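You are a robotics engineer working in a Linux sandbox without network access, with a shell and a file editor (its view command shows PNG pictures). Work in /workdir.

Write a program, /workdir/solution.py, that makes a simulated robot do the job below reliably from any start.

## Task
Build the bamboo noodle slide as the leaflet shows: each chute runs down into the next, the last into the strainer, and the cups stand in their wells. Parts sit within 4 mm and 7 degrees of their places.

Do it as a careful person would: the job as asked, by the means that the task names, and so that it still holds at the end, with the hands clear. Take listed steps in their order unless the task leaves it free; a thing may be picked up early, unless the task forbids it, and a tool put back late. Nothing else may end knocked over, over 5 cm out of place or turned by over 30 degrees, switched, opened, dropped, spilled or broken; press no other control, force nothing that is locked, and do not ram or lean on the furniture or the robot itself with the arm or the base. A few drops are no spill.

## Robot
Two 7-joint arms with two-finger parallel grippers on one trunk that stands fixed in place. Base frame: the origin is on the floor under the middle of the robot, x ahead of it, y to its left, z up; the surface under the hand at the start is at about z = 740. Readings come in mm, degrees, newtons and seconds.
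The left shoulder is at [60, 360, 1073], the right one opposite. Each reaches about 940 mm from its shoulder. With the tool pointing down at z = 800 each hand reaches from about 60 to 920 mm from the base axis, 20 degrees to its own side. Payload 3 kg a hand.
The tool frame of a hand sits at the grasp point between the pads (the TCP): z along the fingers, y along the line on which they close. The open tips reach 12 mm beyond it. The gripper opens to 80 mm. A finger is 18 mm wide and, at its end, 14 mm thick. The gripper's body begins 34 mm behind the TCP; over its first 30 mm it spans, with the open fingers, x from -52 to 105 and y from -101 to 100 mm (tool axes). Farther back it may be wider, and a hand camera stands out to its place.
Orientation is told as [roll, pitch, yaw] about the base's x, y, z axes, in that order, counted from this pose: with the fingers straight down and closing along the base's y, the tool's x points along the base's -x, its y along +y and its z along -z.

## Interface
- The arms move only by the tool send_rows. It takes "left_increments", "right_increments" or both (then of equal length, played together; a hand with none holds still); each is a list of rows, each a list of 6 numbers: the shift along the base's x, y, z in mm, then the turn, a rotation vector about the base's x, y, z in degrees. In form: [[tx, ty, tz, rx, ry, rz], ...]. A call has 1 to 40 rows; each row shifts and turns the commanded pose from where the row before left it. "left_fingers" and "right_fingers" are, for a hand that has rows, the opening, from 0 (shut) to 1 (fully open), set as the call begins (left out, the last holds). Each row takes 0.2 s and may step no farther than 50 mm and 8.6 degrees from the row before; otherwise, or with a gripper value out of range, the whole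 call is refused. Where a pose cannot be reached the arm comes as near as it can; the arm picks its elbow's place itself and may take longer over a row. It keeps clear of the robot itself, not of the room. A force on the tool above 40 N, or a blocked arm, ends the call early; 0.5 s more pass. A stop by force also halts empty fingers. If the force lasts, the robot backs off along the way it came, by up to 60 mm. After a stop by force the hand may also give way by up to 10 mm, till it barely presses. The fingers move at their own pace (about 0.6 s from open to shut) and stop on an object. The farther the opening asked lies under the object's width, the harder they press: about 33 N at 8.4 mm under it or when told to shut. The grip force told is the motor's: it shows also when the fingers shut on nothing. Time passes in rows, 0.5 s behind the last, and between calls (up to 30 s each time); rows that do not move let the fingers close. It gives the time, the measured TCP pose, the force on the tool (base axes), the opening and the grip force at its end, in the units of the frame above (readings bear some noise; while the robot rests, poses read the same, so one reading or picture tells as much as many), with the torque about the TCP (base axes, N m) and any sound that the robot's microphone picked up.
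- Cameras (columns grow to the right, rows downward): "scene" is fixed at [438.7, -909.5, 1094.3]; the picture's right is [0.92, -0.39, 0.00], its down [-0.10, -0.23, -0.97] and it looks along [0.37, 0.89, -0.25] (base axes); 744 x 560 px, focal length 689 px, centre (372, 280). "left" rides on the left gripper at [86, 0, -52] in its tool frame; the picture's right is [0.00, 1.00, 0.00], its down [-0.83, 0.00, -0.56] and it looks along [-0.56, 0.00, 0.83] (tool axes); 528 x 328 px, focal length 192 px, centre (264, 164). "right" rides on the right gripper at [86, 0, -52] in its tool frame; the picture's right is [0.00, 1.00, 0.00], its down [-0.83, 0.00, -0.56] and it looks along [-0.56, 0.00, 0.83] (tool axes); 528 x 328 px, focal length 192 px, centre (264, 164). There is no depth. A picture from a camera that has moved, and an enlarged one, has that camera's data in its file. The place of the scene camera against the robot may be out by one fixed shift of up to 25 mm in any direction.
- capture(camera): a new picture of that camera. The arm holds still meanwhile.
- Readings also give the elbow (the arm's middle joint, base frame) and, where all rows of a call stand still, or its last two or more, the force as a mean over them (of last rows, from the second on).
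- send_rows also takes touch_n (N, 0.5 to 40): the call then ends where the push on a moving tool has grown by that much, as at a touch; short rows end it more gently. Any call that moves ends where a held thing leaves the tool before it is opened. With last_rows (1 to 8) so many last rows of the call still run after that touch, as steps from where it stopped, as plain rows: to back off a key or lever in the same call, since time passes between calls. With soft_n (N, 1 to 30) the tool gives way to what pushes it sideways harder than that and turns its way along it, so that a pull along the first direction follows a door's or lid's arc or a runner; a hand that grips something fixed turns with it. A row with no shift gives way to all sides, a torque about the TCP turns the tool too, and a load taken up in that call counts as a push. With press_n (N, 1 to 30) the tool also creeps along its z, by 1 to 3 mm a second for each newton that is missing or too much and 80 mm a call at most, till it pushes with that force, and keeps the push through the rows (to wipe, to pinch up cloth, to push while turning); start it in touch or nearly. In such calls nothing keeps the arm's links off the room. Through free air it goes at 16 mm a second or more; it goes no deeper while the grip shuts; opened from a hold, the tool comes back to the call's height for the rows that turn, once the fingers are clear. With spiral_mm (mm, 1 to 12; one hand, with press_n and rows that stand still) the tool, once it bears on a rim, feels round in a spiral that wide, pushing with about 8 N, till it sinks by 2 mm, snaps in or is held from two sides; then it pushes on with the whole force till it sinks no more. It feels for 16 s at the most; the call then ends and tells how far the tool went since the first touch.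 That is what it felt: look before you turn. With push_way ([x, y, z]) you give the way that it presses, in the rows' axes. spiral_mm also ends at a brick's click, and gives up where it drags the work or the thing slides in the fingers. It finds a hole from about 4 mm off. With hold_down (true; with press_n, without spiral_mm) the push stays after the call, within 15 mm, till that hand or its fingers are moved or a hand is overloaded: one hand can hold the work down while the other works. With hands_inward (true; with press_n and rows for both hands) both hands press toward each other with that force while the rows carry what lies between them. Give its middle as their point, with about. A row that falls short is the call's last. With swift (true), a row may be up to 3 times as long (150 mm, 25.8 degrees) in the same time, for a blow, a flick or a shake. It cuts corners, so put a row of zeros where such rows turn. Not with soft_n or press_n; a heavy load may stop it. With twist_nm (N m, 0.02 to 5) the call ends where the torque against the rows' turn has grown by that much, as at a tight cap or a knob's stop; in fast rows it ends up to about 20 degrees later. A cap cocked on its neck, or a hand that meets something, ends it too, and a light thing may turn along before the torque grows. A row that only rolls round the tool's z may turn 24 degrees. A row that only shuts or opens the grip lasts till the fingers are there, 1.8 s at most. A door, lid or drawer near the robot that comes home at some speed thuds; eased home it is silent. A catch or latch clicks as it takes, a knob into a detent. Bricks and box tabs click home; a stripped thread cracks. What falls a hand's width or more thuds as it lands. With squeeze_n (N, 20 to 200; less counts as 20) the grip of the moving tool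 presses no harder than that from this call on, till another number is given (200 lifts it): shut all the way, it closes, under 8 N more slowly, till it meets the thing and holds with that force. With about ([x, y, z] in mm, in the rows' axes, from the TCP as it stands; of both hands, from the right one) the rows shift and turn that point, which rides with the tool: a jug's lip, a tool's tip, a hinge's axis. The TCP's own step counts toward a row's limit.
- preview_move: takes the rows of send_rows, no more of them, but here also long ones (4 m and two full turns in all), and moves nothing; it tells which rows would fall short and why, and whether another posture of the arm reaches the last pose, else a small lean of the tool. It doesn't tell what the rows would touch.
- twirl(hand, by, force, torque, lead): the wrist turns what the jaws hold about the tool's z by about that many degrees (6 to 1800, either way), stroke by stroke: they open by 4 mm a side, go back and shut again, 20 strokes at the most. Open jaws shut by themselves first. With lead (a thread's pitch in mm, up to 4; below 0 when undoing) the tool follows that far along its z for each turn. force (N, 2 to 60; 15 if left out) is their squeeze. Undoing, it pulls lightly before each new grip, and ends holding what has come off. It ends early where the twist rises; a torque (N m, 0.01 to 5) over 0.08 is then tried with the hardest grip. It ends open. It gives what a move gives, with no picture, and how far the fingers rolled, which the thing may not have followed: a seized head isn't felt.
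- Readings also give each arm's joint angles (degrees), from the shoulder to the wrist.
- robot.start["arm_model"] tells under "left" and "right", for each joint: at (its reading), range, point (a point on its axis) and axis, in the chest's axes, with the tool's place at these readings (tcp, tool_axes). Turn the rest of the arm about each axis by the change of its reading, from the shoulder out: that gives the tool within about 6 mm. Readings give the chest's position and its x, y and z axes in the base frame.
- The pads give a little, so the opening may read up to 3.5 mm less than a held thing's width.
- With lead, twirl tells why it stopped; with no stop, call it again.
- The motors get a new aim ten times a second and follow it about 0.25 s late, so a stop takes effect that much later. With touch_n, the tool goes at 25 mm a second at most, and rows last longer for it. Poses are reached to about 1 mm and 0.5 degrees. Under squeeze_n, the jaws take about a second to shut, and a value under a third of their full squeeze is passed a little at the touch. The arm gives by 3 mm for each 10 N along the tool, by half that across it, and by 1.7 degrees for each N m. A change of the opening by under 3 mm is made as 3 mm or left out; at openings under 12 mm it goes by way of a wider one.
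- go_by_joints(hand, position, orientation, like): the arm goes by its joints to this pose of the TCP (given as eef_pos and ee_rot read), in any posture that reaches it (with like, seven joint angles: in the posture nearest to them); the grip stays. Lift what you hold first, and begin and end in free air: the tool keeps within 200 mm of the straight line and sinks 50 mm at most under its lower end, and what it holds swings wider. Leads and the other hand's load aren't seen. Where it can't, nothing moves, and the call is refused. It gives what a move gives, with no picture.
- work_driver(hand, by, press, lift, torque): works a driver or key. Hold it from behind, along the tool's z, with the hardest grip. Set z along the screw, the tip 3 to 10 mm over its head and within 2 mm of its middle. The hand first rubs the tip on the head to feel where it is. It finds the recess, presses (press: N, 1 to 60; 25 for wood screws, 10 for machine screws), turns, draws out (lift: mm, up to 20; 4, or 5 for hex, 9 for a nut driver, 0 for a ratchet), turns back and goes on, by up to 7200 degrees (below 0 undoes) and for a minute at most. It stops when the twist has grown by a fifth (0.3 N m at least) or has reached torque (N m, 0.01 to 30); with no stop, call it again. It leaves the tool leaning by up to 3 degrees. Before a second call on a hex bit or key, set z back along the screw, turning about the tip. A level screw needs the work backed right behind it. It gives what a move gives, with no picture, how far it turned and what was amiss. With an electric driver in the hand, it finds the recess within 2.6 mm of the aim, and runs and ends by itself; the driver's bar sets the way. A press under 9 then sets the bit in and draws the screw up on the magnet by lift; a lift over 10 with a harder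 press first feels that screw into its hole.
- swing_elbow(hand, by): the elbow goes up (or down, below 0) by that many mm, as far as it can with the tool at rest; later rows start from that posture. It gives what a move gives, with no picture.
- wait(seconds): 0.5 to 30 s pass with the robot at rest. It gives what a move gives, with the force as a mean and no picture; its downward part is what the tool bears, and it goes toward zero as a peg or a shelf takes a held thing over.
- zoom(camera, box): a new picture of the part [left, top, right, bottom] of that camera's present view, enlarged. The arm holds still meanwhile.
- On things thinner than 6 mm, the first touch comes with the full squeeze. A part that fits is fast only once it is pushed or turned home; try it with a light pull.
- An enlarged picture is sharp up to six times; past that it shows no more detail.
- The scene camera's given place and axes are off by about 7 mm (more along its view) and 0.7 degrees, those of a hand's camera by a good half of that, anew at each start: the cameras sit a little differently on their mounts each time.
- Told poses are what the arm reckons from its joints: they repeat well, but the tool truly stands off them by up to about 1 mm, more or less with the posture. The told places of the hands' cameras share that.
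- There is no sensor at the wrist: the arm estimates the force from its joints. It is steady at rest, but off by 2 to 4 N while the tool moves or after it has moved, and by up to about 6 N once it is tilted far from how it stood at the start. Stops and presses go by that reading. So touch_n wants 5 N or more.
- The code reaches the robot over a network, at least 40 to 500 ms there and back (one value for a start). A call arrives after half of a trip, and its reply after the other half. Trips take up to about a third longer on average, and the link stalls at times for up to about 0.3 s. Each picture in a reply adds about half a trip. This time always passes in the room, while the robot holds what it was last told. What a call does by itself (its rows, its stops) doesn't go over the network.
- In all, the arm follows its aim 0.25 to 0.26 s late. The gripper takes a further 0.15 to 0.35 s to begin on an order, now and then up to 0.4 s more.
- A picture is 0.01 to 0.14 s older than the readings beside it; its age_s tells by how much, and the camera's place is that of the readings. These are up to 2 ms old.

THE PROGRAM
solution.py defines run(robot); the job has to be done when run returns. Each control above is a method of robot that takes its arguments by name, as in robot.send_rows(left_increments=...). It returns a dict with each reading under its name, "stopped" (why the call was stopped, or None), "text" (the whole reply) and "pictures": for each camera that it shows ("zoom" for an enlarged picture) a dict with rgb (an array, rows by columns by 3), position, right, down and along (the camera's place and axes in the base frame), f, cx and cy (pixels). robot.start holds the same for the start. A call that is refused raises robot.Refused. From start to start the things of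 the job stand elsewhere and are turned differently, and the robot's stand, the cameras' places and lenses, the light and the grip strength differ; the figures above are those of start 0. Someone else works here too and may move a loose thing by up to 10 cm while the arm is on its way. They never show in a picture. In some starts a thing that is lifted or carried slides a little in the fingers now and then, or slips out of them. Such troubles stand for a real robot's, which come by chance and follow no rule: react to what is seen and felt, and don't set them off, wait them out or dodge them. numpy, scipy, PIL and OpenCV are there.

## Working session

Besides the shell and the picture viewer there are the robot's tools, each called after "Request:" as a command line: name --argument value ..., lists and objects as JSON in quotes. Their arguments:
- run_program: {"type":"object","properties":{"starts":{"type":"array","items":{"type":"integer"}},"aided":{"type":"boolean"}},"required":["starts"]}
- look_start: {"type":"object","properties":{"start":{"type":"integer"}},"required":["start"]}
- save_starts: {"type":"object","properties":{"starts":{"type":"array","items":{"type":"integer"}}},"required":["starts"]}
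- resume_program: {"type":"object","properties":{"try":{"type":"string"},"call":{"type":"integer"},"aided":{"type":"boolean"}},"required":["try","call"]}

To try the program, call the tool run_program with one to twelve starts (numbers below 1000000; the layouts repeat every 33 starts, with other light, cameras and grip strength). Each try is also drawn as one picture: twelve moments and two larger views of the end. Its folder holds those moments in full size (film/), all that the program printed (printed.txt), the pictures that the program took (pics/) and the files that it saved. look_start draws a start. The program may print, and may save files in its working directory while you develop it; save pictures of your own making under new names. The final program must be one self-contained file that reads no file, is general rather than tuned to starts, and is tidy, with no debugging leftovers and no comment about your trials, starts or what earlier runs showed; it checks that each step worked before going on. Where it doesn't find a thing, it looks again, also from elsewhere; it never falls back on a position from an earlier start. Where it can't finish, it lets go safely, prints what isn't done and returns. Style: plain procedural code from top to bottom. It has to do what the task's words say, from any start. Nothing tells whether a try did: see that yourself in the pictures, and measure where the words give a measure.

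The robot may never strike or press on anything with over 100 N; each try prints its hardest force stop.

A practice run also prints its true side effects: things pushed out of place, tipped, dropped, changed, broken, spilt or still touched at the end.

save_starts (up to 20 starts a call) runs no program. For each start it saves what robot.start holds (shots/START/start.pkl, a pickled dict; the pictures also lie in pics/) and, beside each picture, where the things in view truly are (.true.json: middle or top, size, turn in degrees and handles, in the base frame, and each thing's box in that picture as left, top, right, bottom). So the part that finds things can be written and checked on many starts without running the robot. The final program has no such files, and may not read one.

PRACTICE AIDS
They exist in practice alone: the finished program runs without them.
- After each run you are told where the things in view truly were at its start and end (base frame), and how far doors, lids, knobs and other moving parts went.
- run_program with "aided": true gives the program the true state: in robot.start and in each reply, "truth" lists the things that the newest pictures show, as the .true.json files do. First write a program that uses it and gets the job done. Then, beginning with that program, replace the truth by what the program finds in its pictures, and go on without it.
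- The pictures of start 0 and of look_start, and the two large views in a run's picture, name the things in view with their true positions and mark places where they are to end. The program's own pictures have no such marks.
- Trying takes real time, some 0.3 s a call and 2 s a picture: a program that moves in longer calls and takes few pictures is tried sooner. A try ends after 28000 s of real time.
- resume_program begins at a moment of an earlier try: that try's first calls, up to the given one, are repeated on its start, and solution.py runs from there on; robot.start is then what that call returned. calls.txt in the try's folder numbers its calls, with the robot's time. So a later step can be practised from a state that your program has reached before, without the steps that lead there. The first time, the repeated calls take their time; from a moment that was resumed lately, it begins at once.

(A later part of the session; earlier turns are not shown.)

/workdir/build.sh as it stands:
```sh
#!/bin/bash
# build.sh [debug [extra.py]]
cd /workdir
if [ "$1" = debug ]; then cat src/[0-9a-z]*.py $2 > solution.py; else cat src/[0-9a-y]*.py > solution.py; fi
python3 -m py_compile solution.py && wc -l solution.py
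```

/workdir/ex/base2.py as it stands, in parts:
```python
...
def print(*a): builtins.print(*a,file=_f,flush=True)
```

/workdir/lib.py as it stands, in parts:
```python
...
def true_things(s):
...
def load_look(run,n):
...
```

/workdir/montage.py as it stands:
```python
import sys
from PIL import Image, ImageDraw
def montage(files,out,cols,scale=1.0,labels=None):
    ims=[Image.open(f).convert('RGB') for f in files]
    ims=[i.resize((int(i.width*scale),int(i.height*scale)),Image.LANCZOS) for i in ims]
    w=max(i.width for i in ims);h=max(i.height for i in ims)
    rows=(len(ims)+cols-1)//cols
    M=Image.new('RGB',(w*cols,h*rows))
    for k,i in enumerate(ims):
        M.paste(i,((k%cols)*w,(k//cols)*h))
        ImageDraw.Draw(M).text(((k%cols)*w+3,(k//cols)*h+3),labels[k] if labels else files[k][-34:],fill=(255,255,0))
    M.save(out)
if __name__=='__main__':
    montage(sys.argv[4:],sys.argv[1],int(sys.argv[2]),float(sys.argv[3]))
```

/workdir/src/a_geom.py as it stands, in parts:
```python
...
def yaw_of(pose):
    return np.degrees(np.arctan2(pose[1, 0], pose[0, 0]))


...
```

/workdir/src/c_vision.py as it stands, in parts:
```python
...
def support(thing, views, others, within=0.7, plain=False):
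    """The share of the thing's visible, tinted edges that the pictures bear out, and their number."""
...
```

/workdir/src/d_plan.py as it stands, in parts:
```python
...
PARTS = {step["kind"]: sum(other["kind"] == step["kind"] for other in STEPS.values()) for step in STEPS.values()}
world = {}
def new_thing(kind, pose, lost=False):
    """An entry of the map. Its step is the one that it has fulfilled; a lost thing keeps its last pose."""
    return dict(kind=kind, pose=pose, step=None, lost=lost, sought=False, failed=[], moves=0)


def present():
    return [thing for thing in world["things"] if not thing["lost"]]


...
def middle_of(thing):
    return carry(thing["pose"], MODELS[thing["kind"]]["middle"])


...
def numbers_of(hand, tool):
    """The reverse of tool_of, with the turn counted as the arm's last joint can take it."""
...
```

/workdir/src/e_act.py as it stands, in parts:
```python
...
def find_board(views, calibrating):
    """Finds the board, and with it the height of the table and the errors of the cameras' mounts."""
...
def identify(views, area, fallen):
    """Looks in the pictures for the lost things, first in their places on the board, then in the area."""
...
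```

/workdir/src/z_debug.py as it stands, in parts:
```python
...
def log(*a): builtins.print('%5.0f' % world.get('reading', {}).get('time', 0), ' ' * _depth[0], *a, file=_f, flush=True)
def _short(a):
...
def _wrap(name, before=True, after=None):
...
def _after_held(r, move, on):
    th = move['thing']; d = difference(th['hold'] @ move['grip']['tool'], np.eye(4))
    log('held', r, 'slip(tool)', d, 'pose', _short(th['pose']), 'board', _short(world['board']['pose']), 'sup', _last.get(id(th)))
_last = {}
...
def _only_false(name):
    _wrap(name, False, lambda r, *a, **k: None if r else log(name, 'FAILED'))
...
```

```bash
cd /workdir; sed -n 330,601p src/e_act.py; cat src/z_debug.py
```

```text
        tool = frame(place - axes @ carry(camera, (0, 0, distance)), axes)
        if len(spins) < 3 and spin not in spins and tool[2, 3] > 900 and strain(hand, tool) < 2:
            in_sight = not hidden(place[None] + (0, 0, 15), (tool @ camera)[:3, 3], bodies_of(present())).any()
            if in_sight and room(hand, tool, 80, surroundings()) >= AMPLE and travel(hand, tool):
                views += look(hand, place + drum(70, -20, 70, 40))
                spins.append(spin)
    if views:
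        check_map(views[:1])
        identify(views, area_round(place, 130), True)


def survey():
    """Finds the board, calibrates the hand cameras on it, and finds the parts and the leaflet."""
    views = []
    middle, sides = block((680, 880), (-190, 170), [760]), block((700, 960), (170, 420), (780, 930))
    park("right")
    for hand in HANDS:
        for numbers in LOOKOUTS[hand]:
            views += lookout(hand, numbers, *([middle, sides] if hand == "left" else [middle]))
        park(hand)
    if not views or not find_board(views, True):
        return False
    identify(views, TABLE, False)
    return True


def search(first):
    """Checks the map and looks over the whole table for lost things, beginning with the given hand."""
    views, world["doubt"] = [], False
    climb(first)
    for hand in (first, other_hand(first)):
        for numbers in LOOKOUTS[hand][::-1]:
            fresh = lookout(hand, numbers)
            if fresh:
                adjust([assembly()], fresh, present(), (3, 2, 1), SHAKE)
                check_map(fresh)
                views += fresh
            if len(views) > 1:
                identify(views, TABLE, False)
                if not missing():
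                    return
        seen = []
        for merit, trial in suspects(views, TABLE, True) if views and not world["board"]["lost"] else []:
            place = middle_of(trial)
            is_new = all(np.linalg.norm(place - other) > 80 for other in seen) and not overlaps(trial, loose_parts())
            if merit > 0.6 and len(seen) < 4 and is_new and is_wanted(trial["kind"]) and SIDE[hand] * place[1] > -150:
                examine(hand, place)
                seen.append(place)
        if not missing():
            return
        park(hand)


# ---------------------------------------------------------------- taking and placing

CLASPED = np.array([2.0, 0.7, 2.0, 1.0, 3.0, 1.0])
PINCHED = np.array([2.0, 1.0, 2.0, 3.0, 4.0, 4.0])
TRIES = [(0, 0, 0), (0, 0, 0), (0, 0, 4), (0, 0, -4), (-2, 0, 0), (2, 0, 0), (0, 2, 0), (0, -2, 0)]


def is_holding(hand):
    return 1.8 < opening_now(hand) < 70


def approach(move):
    """Comes to the part in two stages, looking at it and at its neighbours each time. False if they have changed."""
    hand, thing, grip = move["hand"], move["thing"], move["grip"]
    standoff, views = backed(thing["pose"] @ grip["tool"], STANDOFF), []
    overviews = [raised(backed(standoff, back), rise) for rise in (90, 60, 130, 180) for back in (0, 40)]
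    overviews = [tool for tool in overviews if strain(hand, tool) < np.inf and room(hand, tool, 70, surroundings()) > 8]
    for tool in overviews[:1] + [None]:
        if not views and not overviews:
            set_fingers(hand, grip["opening"])
        if not travel(hand, backed(thing["pose"] @ grip["tool"], STANDOFF) if tool is None else tool):
            thing["failed"].append((hand, grip))
            return False
        set_fingers(hand, grip["opening"])
        fresh, expected = look(hand, skin_of(thing)), thing["pose"]
        views += fresh
        fit_loose(thing, views, 0.05)
        share, count = support(thing, fresh, present())
        if share < 0.4 and count > 30 or tool is None and not is_borne_out(thing, views):
            thing.update(pose=expected, lost=True)
        if not check_map(fresh) or thing["lost"]:
            identify(fresh, area_round(middle_of(thing), 250), False)
            return False
    return True


def take(move):
    """Goes to the part, grips it and lifts it clear."""
    hand, thing, grip = move["hand"], move["thing"], move["grip"]
    if not approach(move):
        return False
    tool = thing["pose"] @ grip["tool"]
    if strain(hand, tool, 718) == np.inf or room(hand, tool, grip["opening"], surroundings(thing)) < 1:
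        return False
    if not is_at(hand, backed(tool, STANDOFF), 4, 4) and not travel(hand, backed(tool, STANDOFF)):
        return False
    if feel_to(hand, backed(tool, STANDOFF - 12), tool, (0, 0, 0), 5, 9) and is_at(hand, tool, 3, 2):
        set_fingers(hand, 0)
        thing["hold"] = inverse(tool_now(hand)) @ thing["pose"]
        if abs(opening_now(hand) - grip["width"]) < max(2.2, 0.12 * grip["width"]):
            return glide(hand, raised(world["aims"][hand], HOVER + 8), 8) or is_holding(hand)
        thing.pop("hold")
        set_fingers(hand, grip["opening"])
    thing["failed"].append((hand, grip))
    glide(hand, backed(tool, STANDOFF), 9)
    return False


def measure_held(move):
    """Measures how the part sits in the fingers, and in the same pictures where the assembly is."""
    hand, thing = move["hand"], move["thing"]
    tool = tool_now(hand)
    thing["pose"] = tool @ thing["hold"]
    views = look(hand, carry(thing["pose"], drum(45, -HOVER, 45, 0)) if move["step"] else skin_of(thing))
    leeway = PINCHED if move["grip"]["width"] < 10 else CLASPED
    groups = [([thing], tool, leeway)] + ([assembly()] if move["step"] else [])
    if move["step"] and MODELS[thing["kind"]]["symmetry"]:
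        views += look(other_hand(hand), carry(thing["pose"], drum(70, -60, 70, 60)), whole=False)
    spans = (3, 3, 2, 1.5, 1, 1, 0.7, 0.7)
    adjust(groups, views, present(), spans, SHAKE)
    share = support(thing, views, present())[0]
    if share < 0.6:
        first, sliding = thing["pose"], leeway * (3, 1, 4, 2, 3, 2)
        thing["pose"] = polish(thing["kind"], first, tool, sliding, views[:1], world["table"], (6, 5, 3, 2, 1.5, 1), 1500)[0]
        adjust(groups, views, present(), spans, SHAKE)
        if support(thing, views, present())[0] < share + 0.05:
            thing["pose"] = first
    share = support(thing, views, present())[0]
    check_map(views[:1])
    unshake = views[0]["told"] @ inverse(nudged(views[0]["told"], views[0]["shake"]))
    for member in (member for group in groups for member in group[0]):
        member["pose"] = unshake @ member["pose"]
    thing["hold"] = inverse(tool) @ thing["pose"]
    return share > 0.35


def line_up(move, offset):
    """Brings the held part over its goal by sight. Gives the tool's pose with the part at home, or None."""
    hand, thing, name = move["hand"], move["thing"], move["step"]
    for _ in range(4):
        if not is_holding(hand) or not measure_held(move) and name or name and not is_done(STEPS[name]["base"]):
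            return None
        goal = nearest_like(seat_of(name), thing) if name else move["goal"]
        tool = nudged(goal, np.r_[offset[:2], 0, 0, 0, offset[2]]) @ inverse(thing["hold"])
        if strain(hand, tool, 718) == np.inf or room(hand, tool, opening_now(hand), surroundings(thing)) < 0:
            return None
        if is_at(hand, raised(tool, HOVER), 5, 1.8 + abs(offset[2])):
            break
        glide(hand, raised(tool, HOVER), 8)
    return tool


def put(move):
    """Carries the held part over its goal, lines it up and lowers it by touch. True if it went home."""
    hand, thing = move["hand"], move["thing"]
    if not travel(hand, raised(move["goal"], HOVER) @ inverse(thing["hold"]), thing):
        return False
    for offset in TRIES if move["step"] else TRIES[:2]:
        tool = line_up(move, offset)
        if tool is None:
            return False
        feel_to(hand, raised(tool, PEG + 5), raised(tool, -4), thing["hold"][:3, 3], 2.2, 7)
        if not is_holding(hand):
            return False
        if tool_now(hand)[2, 3] - tool[2, 3] < 3.5:
            return True
        glide(hand, raised(tool, HOVER), 6)
    return False


def set_down(move, origin):
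    """Puts a part that cannot be placed as it is held back on the table; failing that, where it came from."""
    hand, thing, tried = move["hand"], move["thing"], 0
    spots_ = [origin] * is_standing(dict(pose=origin)) + free_spots(thing, np.eye(4))[:200]
    yaws = range(0, 360, 45) if MODELS[thing["kind"]]["symmetry"] < 360 else [0]
    for goal in (spot @ upright(0, 0, 0, yaw) for spot in spots_ for yaw in yaws):
        if tried < 4 and is_holding(hand):
            if access(hand, goal @ inverse(thing["hold"]), move["grip"]["opening"], surroundings(thing)) < 5:
                tried += 1
                if put(dict(move, goal=goal, step=None)):
                    return
    tool = origin @ move["grip"]["tool"]
    if is_holding(hand) and travel(hand, raised(tool, HOVER + 8), thing):
        glide(hand, raised(tool, -5), 3, touch_n=6)


def carry_out(move):
    """Makes one move: takes a part, puts it into its place or onto the table, lets go and looks at it."""
    hand, thing = move["hand"], move["thing"]
    if take(move):
        origin = thing["pose"]
        thing["moves"] += 1
        if not put(move) and is_holding(hand):
            thing["failed"].append((hand, move["grip"]))
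            set_down(move, origin)
            move = dict(move, step=None)
    if "hold" not in thing:
        return
    thing["pose"] = tool_now(hand) @ thing.pop("hold")
    if not is_holding(hand):
        thing.update(pose=np.eye(4), lost=True)
        return
    set_fingers(hand, move["grip"]["opening"])
    glide(hand, backed(world["aims"][hand], STANDOFF), 9)
    views = look(hand, skin_of(thing))
    if move["step"]:
        thing["lost"] = not check_seat(move["step"], thing, views)
    else:
        fit_loose(thing, views, 0.05)
        thing["lost"] = not is_borne_out(thing, views)
    check_map(views)


def install(name):
    """Works on one step of the leaflet until its part is in place or no way is left."""
    for _ in range(16):
        if world["doubt"] or any(not thing["sought"] for thing in missing()):
            search(world["hand"])
            for thing in missing():
                thing["sought"] = True
        move = next_move(name) if is_done(STEPS[name]["base"]) and not is_done(name) else dict(cost=np.inf)
        if move["cost"] == np.inf:
            return
        world["hand"] = move["hand"]
        park(other_hand(move["hand"]))
        if is_contorted(move["hand"]):
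            park(move["hand"])
        carry_out(move)


def inspect():
    """Takes both hands away and checks the slide from both sides."""
    for hand in HANDS:
        park(hand)
    for hand in HANDS if not world["board"]["lost"] else ():
        views = look(hand, np.vstack([skin_of(thing) for thing in assembly()[0]]), whole=False)
        if views:
            adjust([assembly()], views, present(), (4, 3, 2, 1.5, 1), SHAKE)
            check_map(views)


def begin(robot):
    """Sets up an empty map, learns where the cameras sit on the hands, and raises the hands."""
    chest, board = np.array(robot.start["chest position"]), new_thing("board", np.eye(4), True)
    things = [new_thing(kind, np.eye(4), True) for kind, count in dict(PARTS, leaflet=1).items() for _ in range(count)]
    world.update(robot=robot, reading=robot.start, things=[board] + things, board=board, table=740.0, doubt=False,
                 shoulders={hand: chest + robot.start["arm_model"][hand]["point"][0] for hand in HANDS},
                 cameras={}, aims={}, hand="left")
    for hand in HANDS:
        camera = view_of(robot.start["pictures"][hand], np.zeros(6), np.zeros(6), [])
        world["cameras"][hand] = dict(camera, told=inverse(tool_now(hand)) @ camera["told"])
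        world["aims"][hand] = tool_now(hand)
    for hand in HANDS:
        glide(hand, raised(world["aims"][hand], max(0, 1090 - world["aims"][hand][2, 3])), 30)


def run(robot):
    begin(robot)
    if survey() or survey():
        for _ in range(3):
            for name in STEPS:
                install(name)
            inspect()
            if all(is_done(name) for name in STEPS):
                break
            for thing in missing():
                thing["sought"] = False
    undone = [name for name in STEPS if not is_done(name)]
    print("Not done: " + ", ".join(undone) if undone else "The noodle slide is built.")


# ---- debug layer (development only)
import builtins, pickle, time, traceback, functools
np.set_printoptions(suppress=True, linewidth=200, precision=1)
_f = open('out.txt', 'w'); _depth = [0]; _n = [0]; _t0 = time.time()
def log(*a): builtins.print('%5.0f' % world.get('reading', {}).get('time', 0), ' ' * _depth[0], *a, file=_f, flush=True)
def _short(a):
    if isinstance(a, dict) and 'grip' in a:
        g = a['grip']; return '<%s %s w%d lean%d hd%d final=%s cost%.1f at %s goal %s>' % (a['hand'], a['thing']['kind'], g['width'], np.degrees(np.arccos(min(1, -g['tool'][2, 2]))), g['heading'], a.get('final'), a['cost'], _short(a['thing']['pose']), _short(a['goal']))
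    if isinstance(a, dict) and 'kind' in a and 'pose' in a: return '<%s %s>' % (a['kind'], _short(a['pose']))
    if isinstance(a, np.ndarray) and a.shape == (4, 4): return '(%.1f,%.1f,%.1f|y%.1f l%.1f)' % (*a[:3, 3], yaw_of(a), lean_of(a))
    if isinstance(a, list): return '[%d]' % len(a)
    if isinstance(a, tuple): return '(' + ','.join(_short(x) for x in a) + ')'
    if isinstance(a, (float, np.floating)): return '%.2f' % a
    return str(a)[:60]
def _wrap(name, before=True, after=None):
    fn = globals()[name]
    @functools.wraps(fn)
    def w(*a, **k):
        if before: log(name, *[_short(x) for x in a])
        _depth[0] += 1; t = time.process_time()
        try: r = fn(*a, **k)
        finally: _depth[0] -= 1
        t = time.process_time() - t
        if after: after(r, *a, **k)
        elif not before or (r is not None and r is not True): log(name, '->', _short(r), *([] if before else [_short(x) for x in a]), 'cpu %.0f' % t if t > 3 else '')
        return r
    globals()[name] = w
class _Robot:
    def __init__(s, r): s.Refused = r.Refused; s.r = r; s.start = r.start; s.calls = 0
    def __getattr__(s, name):
        def f(**k):
            r = getattr(s.r, name)(**k); s.calls += 1
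            if name == 'send_rows' and (r['stopped'] or 'touch_n' in k):
                h = 'left' if 'left_increments' in k else 'right'
                log('  #%d' % s.calls, 'STOP' if r['stopped'] else 'no touch', str(r['stopped'])[:150], r[h + '_eef_pos'], 'F', r[h + '_force'], 'o', r[h + '_opening'])
            if 'sound' in str(r.get('text', '')).lower() and name == 'send_rows': log('  SOUND', [l for l in r['text'].split('\n') if 'sound' in l.lower()])
            if name == 'go_by_joints': log('NOTE go_by_joints', r[k['hand'] + '_joint angles'])
            if 'truth' in r and name == 'capture': s.truth = r['truth']
            return r
        return f
def _after_look(views, hand, *s, **k):
    _n[0] += 1
    slim = [dict({k: v for k, v in view.items() if k not in ('logs', 'clues')}, jpg=cv2.imencode('.png', view['raw'][..., ::-1])[1], raw=None) for view in views]
    pickle.dump(dict(views=slim, things=[{k: v for k, v in t.items() if k != 'failed'} for t in world['things']], table=world['table'], reading={k: v for k, v in world['reading'].items() if k != 'pictures'}, truth=getattr(world['robot'], 'truth', None)), open('look%03d.pkl' % _n[0], 'wb'))
    log('look%03d' % _n[0], '#%d' % world['robot'].calls, hand, numbers_of(hand, tool_now(hand)), [int(v['f']) for v in views], 'o', opening_now(hand), 'q', np.round(world['reading'][hand + '_joint angles'][3:]))
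_view_of = view_of
def view_of(picture, *a): return dict(_view_of(picture, *a), raw=np.asarray(picture['rgb']))
def _after_held(r, move, on):
    th = move['thing']; d = difference(th['hold'] @ move['grip']['tool'], np.eye(4))
    log('held', r, 'slip(tool)', d, 'pose', _short(th['pose']), 'board', _short(world['board']['pose']), 'sup', _last.get(id(th)))
_last = {}
def _after_support(r, thing, *a, **k): _last[id(thing)] = (round(float(r[0]), 2), r[1])
def _after_travel(r, hand, tool, load=None):
    d = difference(tool_now(hand), tool)
    if not r or np.abs(d).max() > 2: log('travel', r, hand, numbers_of(hand, tool), 'err', d, world['reading'][hand + '_joint angles'])
def _after_map(r, views):
    if not r: log('check_map lost', [(_short(t), _last.get(id(t))) for t in world['things'] if t['lost']])
def _after_identify(r, *a): log('identified', *[_short(t) + ('LOST' if t['lost'] else '') for t in world['things'] if t['step'] in (None, 'board')], [c['mount'] for c in world['cameras'].values()])
def _after_seat(r, name, thing, views): log('check_seat', name, r, difference(thing['pose'], nearest_like(seat_of(name), thing)), _last.get(id(thing)))
def _after_fingers(r, hand, o):
    if o == 0: log('closed', opening_now(hand), world['reading'][hand + '_grasp_force'], world['reading'][hand + '_force'])
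def _after_settle(r, hand, tool):
    if not is_at(hand, tool, .6, .4): log('settle', r, difference(tool_now(hand), tool), world['reading'][hand + '_joint angles'])
def _after_feel(r, hand, start, end, point, *a):
    log('felt', r, 'off at point', carry(tool_now(hand), point) - carry(end, point), 'track', difference(tool_now(hand), world['aims'][hand]))
def _after_route(r, *a):
    if r is None: log('NO ROUTE', a[0], numbers_of(a[0], a[1]), numbers_of(a[0], a[2]))
for _name in ('install', 'carry_out', 'search', 'set_down', 'survey'): _wrap(_name)
for _name in ('fit_standing',): _wrap(_name, False)
def _only_false(name):
    _wrap(name, False, lambda r, *a, **k: None if r else log(name, 'FAILED'))
for _name in ('take', 'put'): _only_false(_name)
for _name, _fn in dict(look=_after_look, measure_held=_after_held, support=_after_support, travel=_after_travel, check_map=_after_map, identify=_after_identify, check_seat=_after_seat, set_fingers=_after_fingers, feel_to=_after_feel, route=_after_route).items(): _wrap(_name, False, _fn)
_run = run
def run(robot):
    try: _run(_Robot(robot))
    except Exception:
        log(traceback.format_exc()); raise
    log('END real %.0f cpu %.0f' % (time.time() - _t0, time.process_time()))
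```

```bash
cd /workdir; cat lib.py brief.py tries.py t7.py t5.py; cat ex/drop.py; ls runs | head -50
```

```text
import glob,pickle,time,sys,json,os
os.environ['OPENBLAS_NUM_THREADS']='1'
from PIL import Image
for f in sorted(glob.glob('/workdir/src/[0-9a-y]*.py')): exec(compile(open(f).read(),f,'exec'))
from montage import montage
np.set_printoptions(suppress=True,linewidth=170,precision=2)
NM={'noodle slide board':'board','shortest bamboo post':'post 1','short bamboo post':'post 2','medium bamboo post':'post 3','tall bamboo post':'post 4','tallest bamboo post':'post 5','bamboo chute':'chute','bamboo water spout':'spout','wooden tub':'tub','red strainer':'strainer','dipping cup':'cup'}
def true_things(s):
    from lay import truth
    out=[]
    for t in truth(s):
        k=NM[t['name']]; T=upright(*t['centre'][:2],740,t['yaw'])
        if k=='spout': T=T@frame((-14,0,0))
        if k=='chute': T=T@frame((1,0,0))
        out.append(dict(kind=k,pose=T))
    return out
def tool_read(r,h): return frame(r[h+'_eef_pos'],Rotation.from_euler('xyz',r[h+'_ee_rot'],degrees=True).as_matrix()@np.diag([-1.,1,-1]))
def load_views(path,scene=False):
    L=pickle.load(open(path,'rb')); mounts={h:np.zeros(6) for h in('left','right','scene')}; shakes={}; V=[]
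    for tag,rep,r in L:
        h=rep['camera']
        if h=='scene' and not scene: continue
        p=list(rep['pictures'].values())[0]; hh='left' if h=='scene' else h
        v=view_of(p,mounts[h],shakes.setdefault((h,tuple(np.round(p['position']))),np.zeros(6)),[(tool_read(r,hh),b) for b in fingers_at(r[hh+'_opening'])+[PALM]]); v['hand']=h; v['tag']=tag; v['rgb']=p['rgb']; v['r']=r; V.append(v)
    return V,mounts
def overlay(view,things,scale=1,bodies=()):
    im=np.ascontiguousarray(view['rgb'] if 'rgb' in view else np.clip(np.exp(view['logs'])-12,0,255).astype(np.uint8))
    im=cv2.resize(im,None,fx=scale,fy=scale,interpolation=cv2.INTER_CUBIC)
    f=lambda p:tuple(int(x) for x in ((p+.5)*scale-.5)*8)
    for t in things:
        e=visible_edges(t,view,things)
        if len(e)==0: continue
        e=placed(t['pose'],e); miss,c,g=measure_edges(view,e,1.2); ok=(abs(miss)<np.maximum(.8,.6*np.linalg.norm(g,axis=1)))&(c>.06)
        for p,o in zip(project(view,e[:,:3])[0],ok): cv2.circle(im,f(p),8,(255,0,255) if o else (255,160,0),-1,cv2.LINE_AA,3)
    for pose,b in bodies:
        px,d,_=project(view,carry(pose,b['corners']))
        if (d>5).all(): cv2.polylines(im,[cv2.convexHull((((px+.5)*scale-.5)).astype(np.int32))],True,(255,255,0),1)
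    return im
def show(ims,out='/tmp/m.png',cols=2):
    h=max(i.shape[0] for i in ims); w=max(i.shape[1] for i in ims); rows=-(-len(ims)//cols); M=np.zeros((h*rows,w*cols,3),np.uint8)
    for k,i in enumerate(ims): M[k//cols*h:k//cols*h+i.shape[0],k%cols*w:k%cols*w+i.shape[1]]=i
    Image.fromarray(M).save(out)

def load_look(run,n):
    d=pickle.load(open('/workdir/runs/%s/look%03d.pkl'%(run,n),'rb'))
    for v in d['views']:
        v['rgb']=np.ascontiguousarray(cv2.imdecode(v['jpg'],1)[...,::-1]); v['logs']=np.log(cv2.GaussianBlur(v['rgb'].astype(np.float32),(0,0),.8)+12)
    for t in d['things']: t['failed']=[]
    b=[t for t in d['things'] if t['kind']=='board']
    world.update(things=d['things'],table=d['table'],board=b[0] if b else None,reading=d['reading'],shoulders={h:np.array([60,360*SIDE[h],1073.]) for h in HANDS})
    return d
import sys,re,glob
# brief.py RUN [starts] : anomalies only
for d in sorted(glob.glob('runs/%s_start*'%sys.argv[1]),key=lambda d:int(d.split('start')[1])):
    if len(sys.argv)>2 and d.split('start')[1] not in sys.argv[2:]: continue
    L=open(d+'/out.txt').read().split('\n'); print('==',d); last=''; shown=True; stops=0; moves=0
    for i,l in enumerate(L):
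        if 'carry_out <' in l: last=l; shown=False; moves+=1
        bad=any(k in l for k in('FAILED','NO ROUTE','travel False','search','set_down','check_map lost','SOUND','Traceback','Error','END','settle False','NOTE','held False')) or ('check_seat' in l and 'False' in l) or ('STOP' in l and ('changed by as much' not in l or int(re.search(r'row (\d+)',l).group(1))<8))
        if 'held True' in l:
            v=[float(x) for x in re.search(r'\[(.*?)\]',l).group(1).split()]
            if max(map(abs,v))>(6 if ' tub ' in last else 3): bad=True
        if bad:
            if not shown and 'END' not in l: print(re.sub(r'\.\d','',last.replace('carry_out ',''))[:150]); shown=True
            l=re.sub(r'; the commanded pose[^\[]*',' ',l).replace('the force on the tool changed by as much as was asked','touch').replace('stopped in ','')
            print(re.sub(r' +',' ',l)[:190], 'moves %d'%moves if 'END' in l else '')
import sys,re,glob,collections
# tries.py RUN: heights of failed descents
for d in sorted(glob.glob('runs/%s_start*'%sys.argv[1]),key=lambda d:int(d.split('start')[1])):
    out=[];cur=None;held=False
    for l in open(d+'/out.txt'):
        m=re.search(r'carry_out <(\w+) (\w+ ?\d?) ?w(\d+) lean(\d+).*final=(\w+).*> (.*)',l)
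        if m: cur=[m.group(6)+' '+m.group(1)[0]+' w'+m.group(3)+' l'+m.group(4)+('' if m.group(5)=='True' else ' aside '+m.group(2)),[]]; out.append(cur); held=False
        if ' held ' in l and 'slip' in l: held=True
        if 'felt' in l and held: cur[1].append(round(float(re.search(r'\[(.*?)\]',l).group(1).split()[2])-3,1))
    print(d[5:],'; '.join('%s %s'%(a,b) for a,b in out if len(b)>1 or 'aside' in a or (b and abs(b[0])>1.5)))
# offline survey from saved looks
from lib import *
import resource
def survey_views(run):
    V=[];mounts={}
    for n in range(1,9):
        d=load_look(run,n)
        h='left' if n<5 else 'right'
        for v in d['views']: v['mount']=mounts.setdefault(h,np.zeros(6)); V.append(v)
    world['cameras']={h:dict(mount=m) for h,m in mounts.items()}
    return V,d
def do_survey(views):
    world.update(things=[],board=None,table=740.)
    wides = [view for view in views if view["f"] < 1.1 * min(other["f"] for other in views)]
    for pose, _ in candidates("board", np.eye(4), (600, 1000, -300, 300), wides, world["table"], 3)[:2]:
        board = dict(new_thing("board", pose), step="board")
        adjust([([board], frame(pose[:3, 3]), np.array([20, 20, 0.4, 0.01, 0.01, 5]))], views, [],
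               (10, 10, 8, 6, 5, 4, 3, 2, 1.5, 1, 1), SHAKE, np.array([4, 4, 4, 0.5, 0.5, 0.5]))
        if support(board, views, [])[0] > 0.6:
            world.update(board=board, table=board["pose"][2, 3], things=[board])
            for kind, count in dict(PARTS, leaflet=1).items():
                world["things"] += [dict(new_thing(kind, np.eye(4)), lost=True) for _ in range(count)]
            identify(views, (540, 1100, -520, 560)); return wides
if __name__=='__main__':
  for run in sys.argv[1:]:
    t0=time.time(); V,d=survey_views(run); W=do_survey(V); T=true_things(int(run.split('start')[1])%33)
    err=[min(np.linalg.norm(t['pose'][:2,3]-u['pose'][:2,3]) for u in T if u['kind']==t['kind']) for t in world['things'] if t['kind']!='leaflet']
    print(run,'%.0fs'%(time.time()-t0),'MB',resource.getrusage(0).ru_maxrss//1024,'max err %.1f'%max(err),[t['kind'] for t in world['things'] if t['lost']],world['things'][-1]['pose'][:2,3],'%.1f'%yaw_of(world['things'][-1]['pose']))
    for pose,score in candidates('leaflet',np.eye(4),(540,1100,-520,560),W,world['table'],5):
        trial=new_thing('leaflet',pose); adjust([([trial], frame(pose[:3, 3]), STANDING * (2, 2, 0.1, 0.1, 0.1, 1))], W, present()[:-1], (3, 2, 1.5))
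        print('   ',pose[:2,3],'%.0f %.2f'%(yaw_of(pose),score),support(trial,W,present()[:-1],1.5))
    show([overlay(v,present()) for v in W[3:]],cols=3)
from lib import *
LEAF={1:(1008,-246,-3),2:(1002,-248,-2),4:(887,-231,-2),5:(973,-354,10),6:(1000,-280,1),7:(985,-313,-3),8:(984,-274,-8),9:(898,-290,-3),10:(950,-301,1),11:(915,-272,0),12:(927,-322,9),14:(916,-331,2)}
def setup(s):
    T=[new_thing(t['kind'],t['pose']) for t in true_things(s)]
    far=max(t['pose'][0,3] for t in T if t['kind']=='chute')
    x,y,w=LEAF.get(s,(max(far+65,925),-300,0)); T.append(new_thing('leaflet',upright(x,y,740,w)))
    world.update(things=T,table=740.,board=[t for t in T if t['kind']=='board'][0],shoulders={h:np.array([60,360*SIDE[h],1073.]) for h in HANDS})
    world['board']['step']='board'
def simulate(event=None,limit=4):
    out=[]; at=dict(PARKING); n=0
    for name,st in STEPS.items():
        if event: event(name,out)
        for k in range(16):
            if is_done(name): break
            m=next_move(name) if is_done(st['base']) else dict(cost=np.inf)
            if m['cost']==np.inf: out.append(name+' FAIL'); break
            th,h,g=m['thing'],m['hand'],m['grip']; o=other_hand(h)
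            if at[o] is not PARKING[o] and route(o,at[o],PARKING[o],60,surroundings(),None)[0] is None: out.append('NOPARK')
            at[o]=PARKING[o]
            so=backed(th['pose']@g['tool'],STANDOFF)
            ov=[raised(backed(so, back), rise) for rise in (90, 60, 130, 180) for back in (0, 40)]
            ov=[tool for tool in ov if strain(h, tool) < np.inf and room(h, tool, 70, surroundings()) > 8][:1]
            P=[at[h]]+ov+[so]; ms=[route(h,a,b,g['opening'],surroundings(),None)[1] for a,b in zip(P,P[1:])]
            ms.append(route(h,raised(th['pose']@g['tool'],HOVER+8),raised(m['goal']@g['tool'],HOVER),g['width'],surroundings(th),(th['kind'],inverse(g['tool'])))[1])
            lean=np.degrees(np.arccos(min(1,-g['tool'][2,2])))
            if m['cost']>limit or min(ms)<6 or not ov or (not m['step'] and (th['kind']!=st['kind'] or not is_standing(th))):
                out.append('%s%s %s %.1f w%d l%d%s%s'%(name,'' if m['step'] else '[%s%s>%d,%d%s]'%(th['kind'],'' if is_standing(th) else '~',*m['goal'][:2,3],'~'*int(lean_of(m['goal'])>30)),h[0],m['cost'],g['width'],lean,' M%s'%ms if min(ms)<6 else '','' if ov else ' NOOV'))
            if min(ms)==0: th['failed'].append((h,g)); continue
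            at[h]=backed(m['goal']@g['tool'],STANDOFF); n+=1
            th['pose']=m['goal']; th['moves']+=1; th['step']=m['step']
        else: out.append(name+' FAIL16')
    return n,out
if __name__=='__main__':
  for s in map(int,sys.argv[1:]):
    setup(s); t0=time.time(); n,out=simulate()
    print(s,'%ds %dmv'%(time.time()-t0,n),'; '.join(out),flush=True)

# ---- experiment: let go of some parts in the air, then look
def _dropper(robot):
    chest = np.array(robot.start["chest position"])
    world.update(robot=robot, reading=robot.start, things=[], board=None, table=740.0, cameras={}, aims={},
                 shoulders={hand: chest + robot.start["arm_model"][hand]["point"][0] for hand in HANDS})
    for hand in HANDS:
        camera = view_of(robot.start["pictures"][hand], np.zeros(6), np.zeros(6), [])
        world["cameras"][hand] = dict(camera, told=inverse(tool_now(hand)) @ camera["told"])
        world["aims"][hand] = tool_now(hand)
    survey()
    rng = np.random.default_rng(int(abs(robot.start['left_eef_pos'][0] * 10)))
    B = world['board']['pose'][:3, 3]
    spots_ = [(B[0], B[1] + 120), (B[0], B[1] - 110), (620, 540), (930, 70), (760, 530), (700, -470)]
    kinds = ['post %d' % rng.integers(3, 6), 'post %d' % rng.integers(1, 3), 'cup', 'chute', 'chute', 'spout']
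    order = rng.permutation(6)
    for kind, k in zip(kinds, order):
        best = dict(cost=np.inf)
        for thing in [t for t in present() if t['kind'] == kind and not t['moves']]:
            pts = surroundings(thing); goal = upright(*spots_[k], 740 + rng.uniform(80, 170), yaw_of(thing['pose']))
            m = best_move(thing, both_costs(kind, thing['pose'], pts), goal, both_costs(kind, goal, pts))
            if m['cost'] < best['cost']: best = dict(m, final=False)
        if best['cost'] == np.inf: continue
        hand, thing = best['hand'], best['thing']; park(other_hand(hand))
        if not (take(best) or (not thing['lost'] and take(best))): continue
        tool = best['goal'] @ inverse(thing['hold'])
        travel(hand, tool, thing)
        for _ in range(20):
            a = rng.uniform(0, 2 * np.pi); t2 = nudged(tool, np.r_[0, 0, 0, 45 * np.cos(a), 45 * np.sin(a), 0])
            if strain(hand, t2) < 1.5 and room(hand, t2, 60, surroundings(thing), (kind, thing['hold'])) > 10: glide(hand, t2); break
        set_fingers(hand, 80); thing.pop('hold'); thing['lost'] = True; thing['moves'] = 1
        log('NOTE dropped', kind, spots_[k])
        glide(hand, raised(world['aims'][hand], 50))
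    log('NOTE looking')
    for hand in HANDS: park(hand)
    for hand in HANDS:
        set_fingers(hand, 80)
        for numbers in (numbers for side, numbers in LOOKOUTS if side == hand):
            lookout(hand, numbers, block((680, 880), (-190, 170), [760]))
        park(hand)
_run = _dropper
002_start1
003_start0
004_start0
005_start0
006_start1
006_start10
006_start11
006_start12
006_start14
006_start2
006_start5
006_start8
007_start0
008_start0
009_start0
009_start3
010_start1
010_start10
010_start11
010_start12
010_start13
010_start2
010_start4
010_start5
010_start6
010_start7
010_start8
010_start9
011_start0
011_start1
011_start10
011_start3
011_start5
011_start8
```

```bash
cd /workdir; cp -r src keep/src_v3; python3 - <<'EOF'
s=open('src/z_debug.py').read()
s=s.replace("final=%s cost","step=%s cost").replace("a.get('final')","a.get('step')")
s=s.replace("def _after_held(r, move, on):","def _after_held(r, move):")
s=s.replace("""    if r is None: log('NO ROUTE', a[0], numbers_of(a[0], a[1]), numbers_of(a[0], a[2]))""",
"""    if r[0] is None: log('NO ROUTE', a[0], numbers_of(a[0], a[1]), numbers_of(a[0], a[2]))
    elif r[1] < 6: log('NOTE tight route', r[1])""")
s=s.replace("for _name in ('install', 'carry_out', 'search', 'set_down', 'survey'): _wrap(_name)",
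"for _name in ('install', 'carry_out', 'search', 'set_down', 'survey', 'examine', 'inspect'): _wrap(_name)")
s=s.replace("for _name in ('fit_standing',): _wrap(_name, False)",
"""def _after_fit(r, thing, *a): log('fit_loose', _short(thing))
def _after_next(r, name):
    if r['cost'] == np.inf: log('NOTE no move for', name)
def _after_suspects(r, views, area, fallen): log('suspects', np.round(area), fallen, *['%.2f%s' % (m, _short(t)) for m, t in r[:8]])
def _after_borne(r, thing, views):
    if not r: log('not borne out', _short(thing), _last.get(id(thing)))
for _name, _fn in dict(fit_loose=_after_fit, next_move=_after_next, suspects=_after_suspects, is_borne_out=_after_borne).items(): _wrap(_name, False, _fn)""")
s=s.replace("for _name in ('take', 'put'): _only_false(_name)","for _name in ('take', 'put', 'approach', 'park'): _only_false(_name)")
s=s.replace("""        if after: after(r, *a, **k)
""","""        if after:
            after(r, *a, **k)
            if t > 8 and name != 'travel': log('cpu', name, '%.0f' % t)
""")
open('src/z_debug.py','w').write(s)
s=open('tries.py').read()
s=s.replace("""final=(\\w+).*> (.*)',l)""","""step=(.*?) cost',l)""").replace("m.group(6)+' '","m.group(5)+' '").replace("m.group(5)=='True'","m.group(5)!='None'")
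open('tries.py','w').write(s)
EOF
cat > t7.py <<'EOF'
# offline survey from saved looks
from lib import *
import resource
def survey_views(run):
    V=[];mounts={}
    for n in range(1,9):
        d=load_look(run,n)
        h='left' if n<5 else 'right'
        for v in d['views']: v['mount']=mounts.setdefault(h,np.zeros(6)); V.append(v)
    world['cameras']={h:dict(mount=m) for h,m in mounts.items()}
    return V,d
_sus=suspects
def suspects(*a):
    r=_sus(*a); world['sus']=r; return r
def do_survey(views):
    board = new_thing("board", np.eye(4), True)
    things = [new_thing(kind, np.eye(4), True) for kind, count in dict(PARTS, leaflet=1).items() for _ in range(count)]
    world.update(things=[board]+things,board=board,table=740.)
    assert find_board(views,True)
    identify(views,TABLE,False)
if __name__=='__main__':
  for run in sys.argv[1:]:
    t0=time.time(); V,d=survey_views(run); do_survey(V); T=true_things(int(run.split('start')[1])%33)
    err=[min(np.linalg.norm(t['pose'][:2,3]-u['pose'][:2,3]) for u in T if u['kind']==t['kind']) for t in world['things'] if t['kind']!='leaflet']
    print(run,'%.0fs'%(time.time()-t0),'MB',resource.getrusage(0).ru_maxrss//1024,'max err %.1f'%max(err),[t['kind'] for t in world['things'] if t['lost']],world['things'][-1]['pose'][:2,3],'%.1f'%yaw_of(world['things'][-1]['pose']))
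    acc=[(m,t) for m,t in world['sus'] if any(t['pose'] is u['pose'] for u in present())]
    rej=[(m,t) for m,t in world['sus'] if not any(np.linalg.norm(middle_of(t)[:2]-middle_of(u)[:2])<40 for u in present())]
    print('   lowest accepted',['%s %.2f'%(t['kind'],m) for m,t in acc[-3:]],'best elsewhere',['%s %.2f %s'%(t['kind'],m,t['pose'][:2,3].round()) for m,t in rej[:3]])
    print('   support',sorted(['%.2f %s'%(support(t,V,present())[0],t['kind']) for t in present()])[:3])
EOF
(python3 t7.py 010_start1 010_start2 010_start4 010_start5 010_start6 010_start7 > /tmp/a.txt 2>&1 &  python3 t7.py 010_start8 010_start9 010_start10 010_start11 010_start12 010_start13 > /tmp/b.txt 2>&1; wait); cat /tmp/a.txt /tmp/b.txt
```

```text
010_start1 19s MB 307 max err 1.3 [] [1008.95 -245.34] -3.8
Traceback (most recent call last):
  File "/workdir/t7.py", line 26, in <module>
    acc=[(m,t) for m,t in world['sus'] if any(t['pose'] is u['pose'] for u in present())]
                          ~~~~~^^^^^^^
KeyError: 'sus'
Traceback (most recent call last):
  File "/workdir/t7.py", line 23, in <module>
    t0=time.time(); V,d=survey_views(run); do_survey(V); T=true_things(int(run.split('start')[1])%33)
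                        ~~~~~~~~~~~~^^^^^
  File "/workdir/t7.py", line 7, in survey_views
    d=load_look(run,n)
  File "/workdir/lib.py", line 45, in load_look
    d=pickle.load(open('/workdir/runs/%s/look%03d.pkl'%(run,n),'rb'))
                  ~~~~^^^^^^^^^^^^^^^^^^^^^^^^^^^^^^^^^^^^^^^^^^^^^^
FileNotFoundError: [Errno 2] No such file or directory: '/workdir/runs/010_start8/look001.pkl'
```

```bash
cd /workdir; sed -i 's/^def do_survey(views):/import lib; lib.suspects=suspects\ndef do_survey(views):/' t7.py; ls runs/010_start*/look008.pkl runs/011_start*/look008.pkl | tr '\n' ' '
(python3 t7.py 010_start1 010_start2 010_start4 010_start5 010_start6 010_start7 > /tmp/a.txt 2>&1 &  python3 t7.py 011_start8 010_start9 011_start10 011_start0 010_start12 011_start3 > /tmp/b.txt 2>&1; wait); cat /tmp/a.txt /tmp/b.txt
```

```text
runs/010_start1/look008.pkl runs/010_start12/look008.pkl runs/010_start2/look008.pkl runs/010_start4/look008.pkl runs/010_start5/look008.pkl runs/010_start6/look008.pkl runs/010_start7/look008.pkl runs/010_start9/look008.pkl runs/011_start0/look008.pkl runs/011_start1/look008.pkl runs/011_start10/look008.pkl runs/011_start3/look008.pkl runs/011_start5/look008.pkl runs/011_start8/look008.pkl 010_start1 22s MB 304 max err 1.3 [] [1008.95 -245.34] -3.8
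   lowest accepted ['chute 1.44', 'chute 1.44', 'chute 1.36'] best elsewhere ['leaflet 1.09 [1015. -163.]', 'leaflet 1.08 [1007. -286.]', 'leaflet 0.99 [1000. -385.]']
   support ['0.67 chute', '0.70 cup', '0.71 leaflet']
010_start2 21s MB 331 max err 1.7 [] [1002.94 -248.25] -2.4
   lowest accepted ['cup 1.39', 'chute 1.38', 'leaflet 1.32'] best elsewhere ['leaflet 0.72 [1026. -296.]', 'cup 0.66 [ 950. -249.]']
   support ['0.69 cup', '0.71 leaflet', '0.72 cup']
010_start4 18s MB 345 max err 1.6 [] [ 887.86 -231.77] -1.9
   lowest accepted ['chute 1.31', 'chute 1.31', 'leaflet 1.20'] best elsewhere ['leaflet 0.80 [ 886. -283.]']
   support ['0.51 leaflet', '0.63 cup', '0.66 cup']
010_start5 18s MB 345 max err 1.4 [] [ 973.8  -354.24] 9.9
   lowest accepted ['cup 1.30', 'chute 1.30', 'cup 1.22'] best elsewhere ['leaflet 0.91 [ 983. -402.]', 'leaflet 0.82 [ 999. -492.]']
   support ['0.60 cup', '0.63 cup', '0.64 chute']
010_start6 17s MB 345 max err 1.6 [] [1000.59 -279.93] 1.3
   lowest accepted ['cup 1.43', 'chute 1.43', 'chute 1.38'] best elsewhere ['leaflet 1.01 [ 999. -191.]', 'leaflet 1.01 [1002. -329.]']
   support ['0.70 chute', '0.70 chute', '0.71 cup']
010_start7 19s MB 349 max err 2.0 [] [ 984.81 -313.22] -2.6
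   lowest accepted ['cup 1.44', 'chute 1.41', 'chute 1.35'] best elsewhere ['leaflet 1.10 [ 983. -367.]']
   support ['0.67 chute', '0.71 cup', '0.72 chute']
011_start8 22s MB 301 max err 1.2 [] [ 984.73 -273.98] -8.9
   lowest accepted ['chute 1.43', 'chute 1.43', 'chute 1.35'] best elsewhere ['leaflet 1.10 [1002. -166.]', 'leaflet 1.04 [ 978. -323.]', 'leaflet 0.93 [ 961. -429.]']
   support ['0.69 chute', '0.69 leaflet', '0.72 chute']
010_start9 20s MB 330 max err 1.8 [] [ 898.4  -290.56] -2.9
   lowest accepted ['cup 1.37', 'chute 1.29', 'leaflet 1.21'] best elsewhere ['leaflet 0.88 [ 898. -341.]']
   support ['0.54 leaflet', '0.62 chute', '0.66 cup']
011_start10 19s MB 340 max err 1.6 [] [ 949.87 -301.38] 1.8
   lowest accepted ['chute 1.39', 'chute 1.34', 'leaflet 1.33'] best elsewhere ['leaflet 0.68 [ 964. -381.]']
   support ['0.63 leaflet', '0.70 cup', '0.71 chute']
011_start0 18s MB 344 max err 1.5 [] [ 946.26 -312.79] -4.5
   lowest accepted ['chute 1.42', 'chute 1.36', 'leaflet 1.30'] best elsewhere ['leaflet 0.86 [ 943. -362.]']
   support ['0.61 leaflet', '0.69 chute', '0.71 cup']
010_start12 18s MB 344 max err 1.2 [] [ 927.25 -322.58] 9.3
   lowest accepted ['chute 1.38', 'chute 1.34', 'leaflet 1.21'] best elsewhere []
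   support ['0.53 leaflet', '0.69 cup', '0.70 chute']
011_start3 19s MB 344 max err 1.4 [] [ 935.42 -248.56] 5.1
   lowest accepted ['chute 1.36', 'chute 1.36', 'leaflet 1.33'] best elsewhere ['leaflet 1.00 [ 941. -301.]', 'leaflet 0.86 [ 952. -405.]', 'cup 0.58 [ 676. -377.]']
   support ['0.58 leaflet', '0.67 cup', '0.69 chute']
```

```bash
cd /workdir; ./build.sh debug
```

```text
1729 solution.py
```

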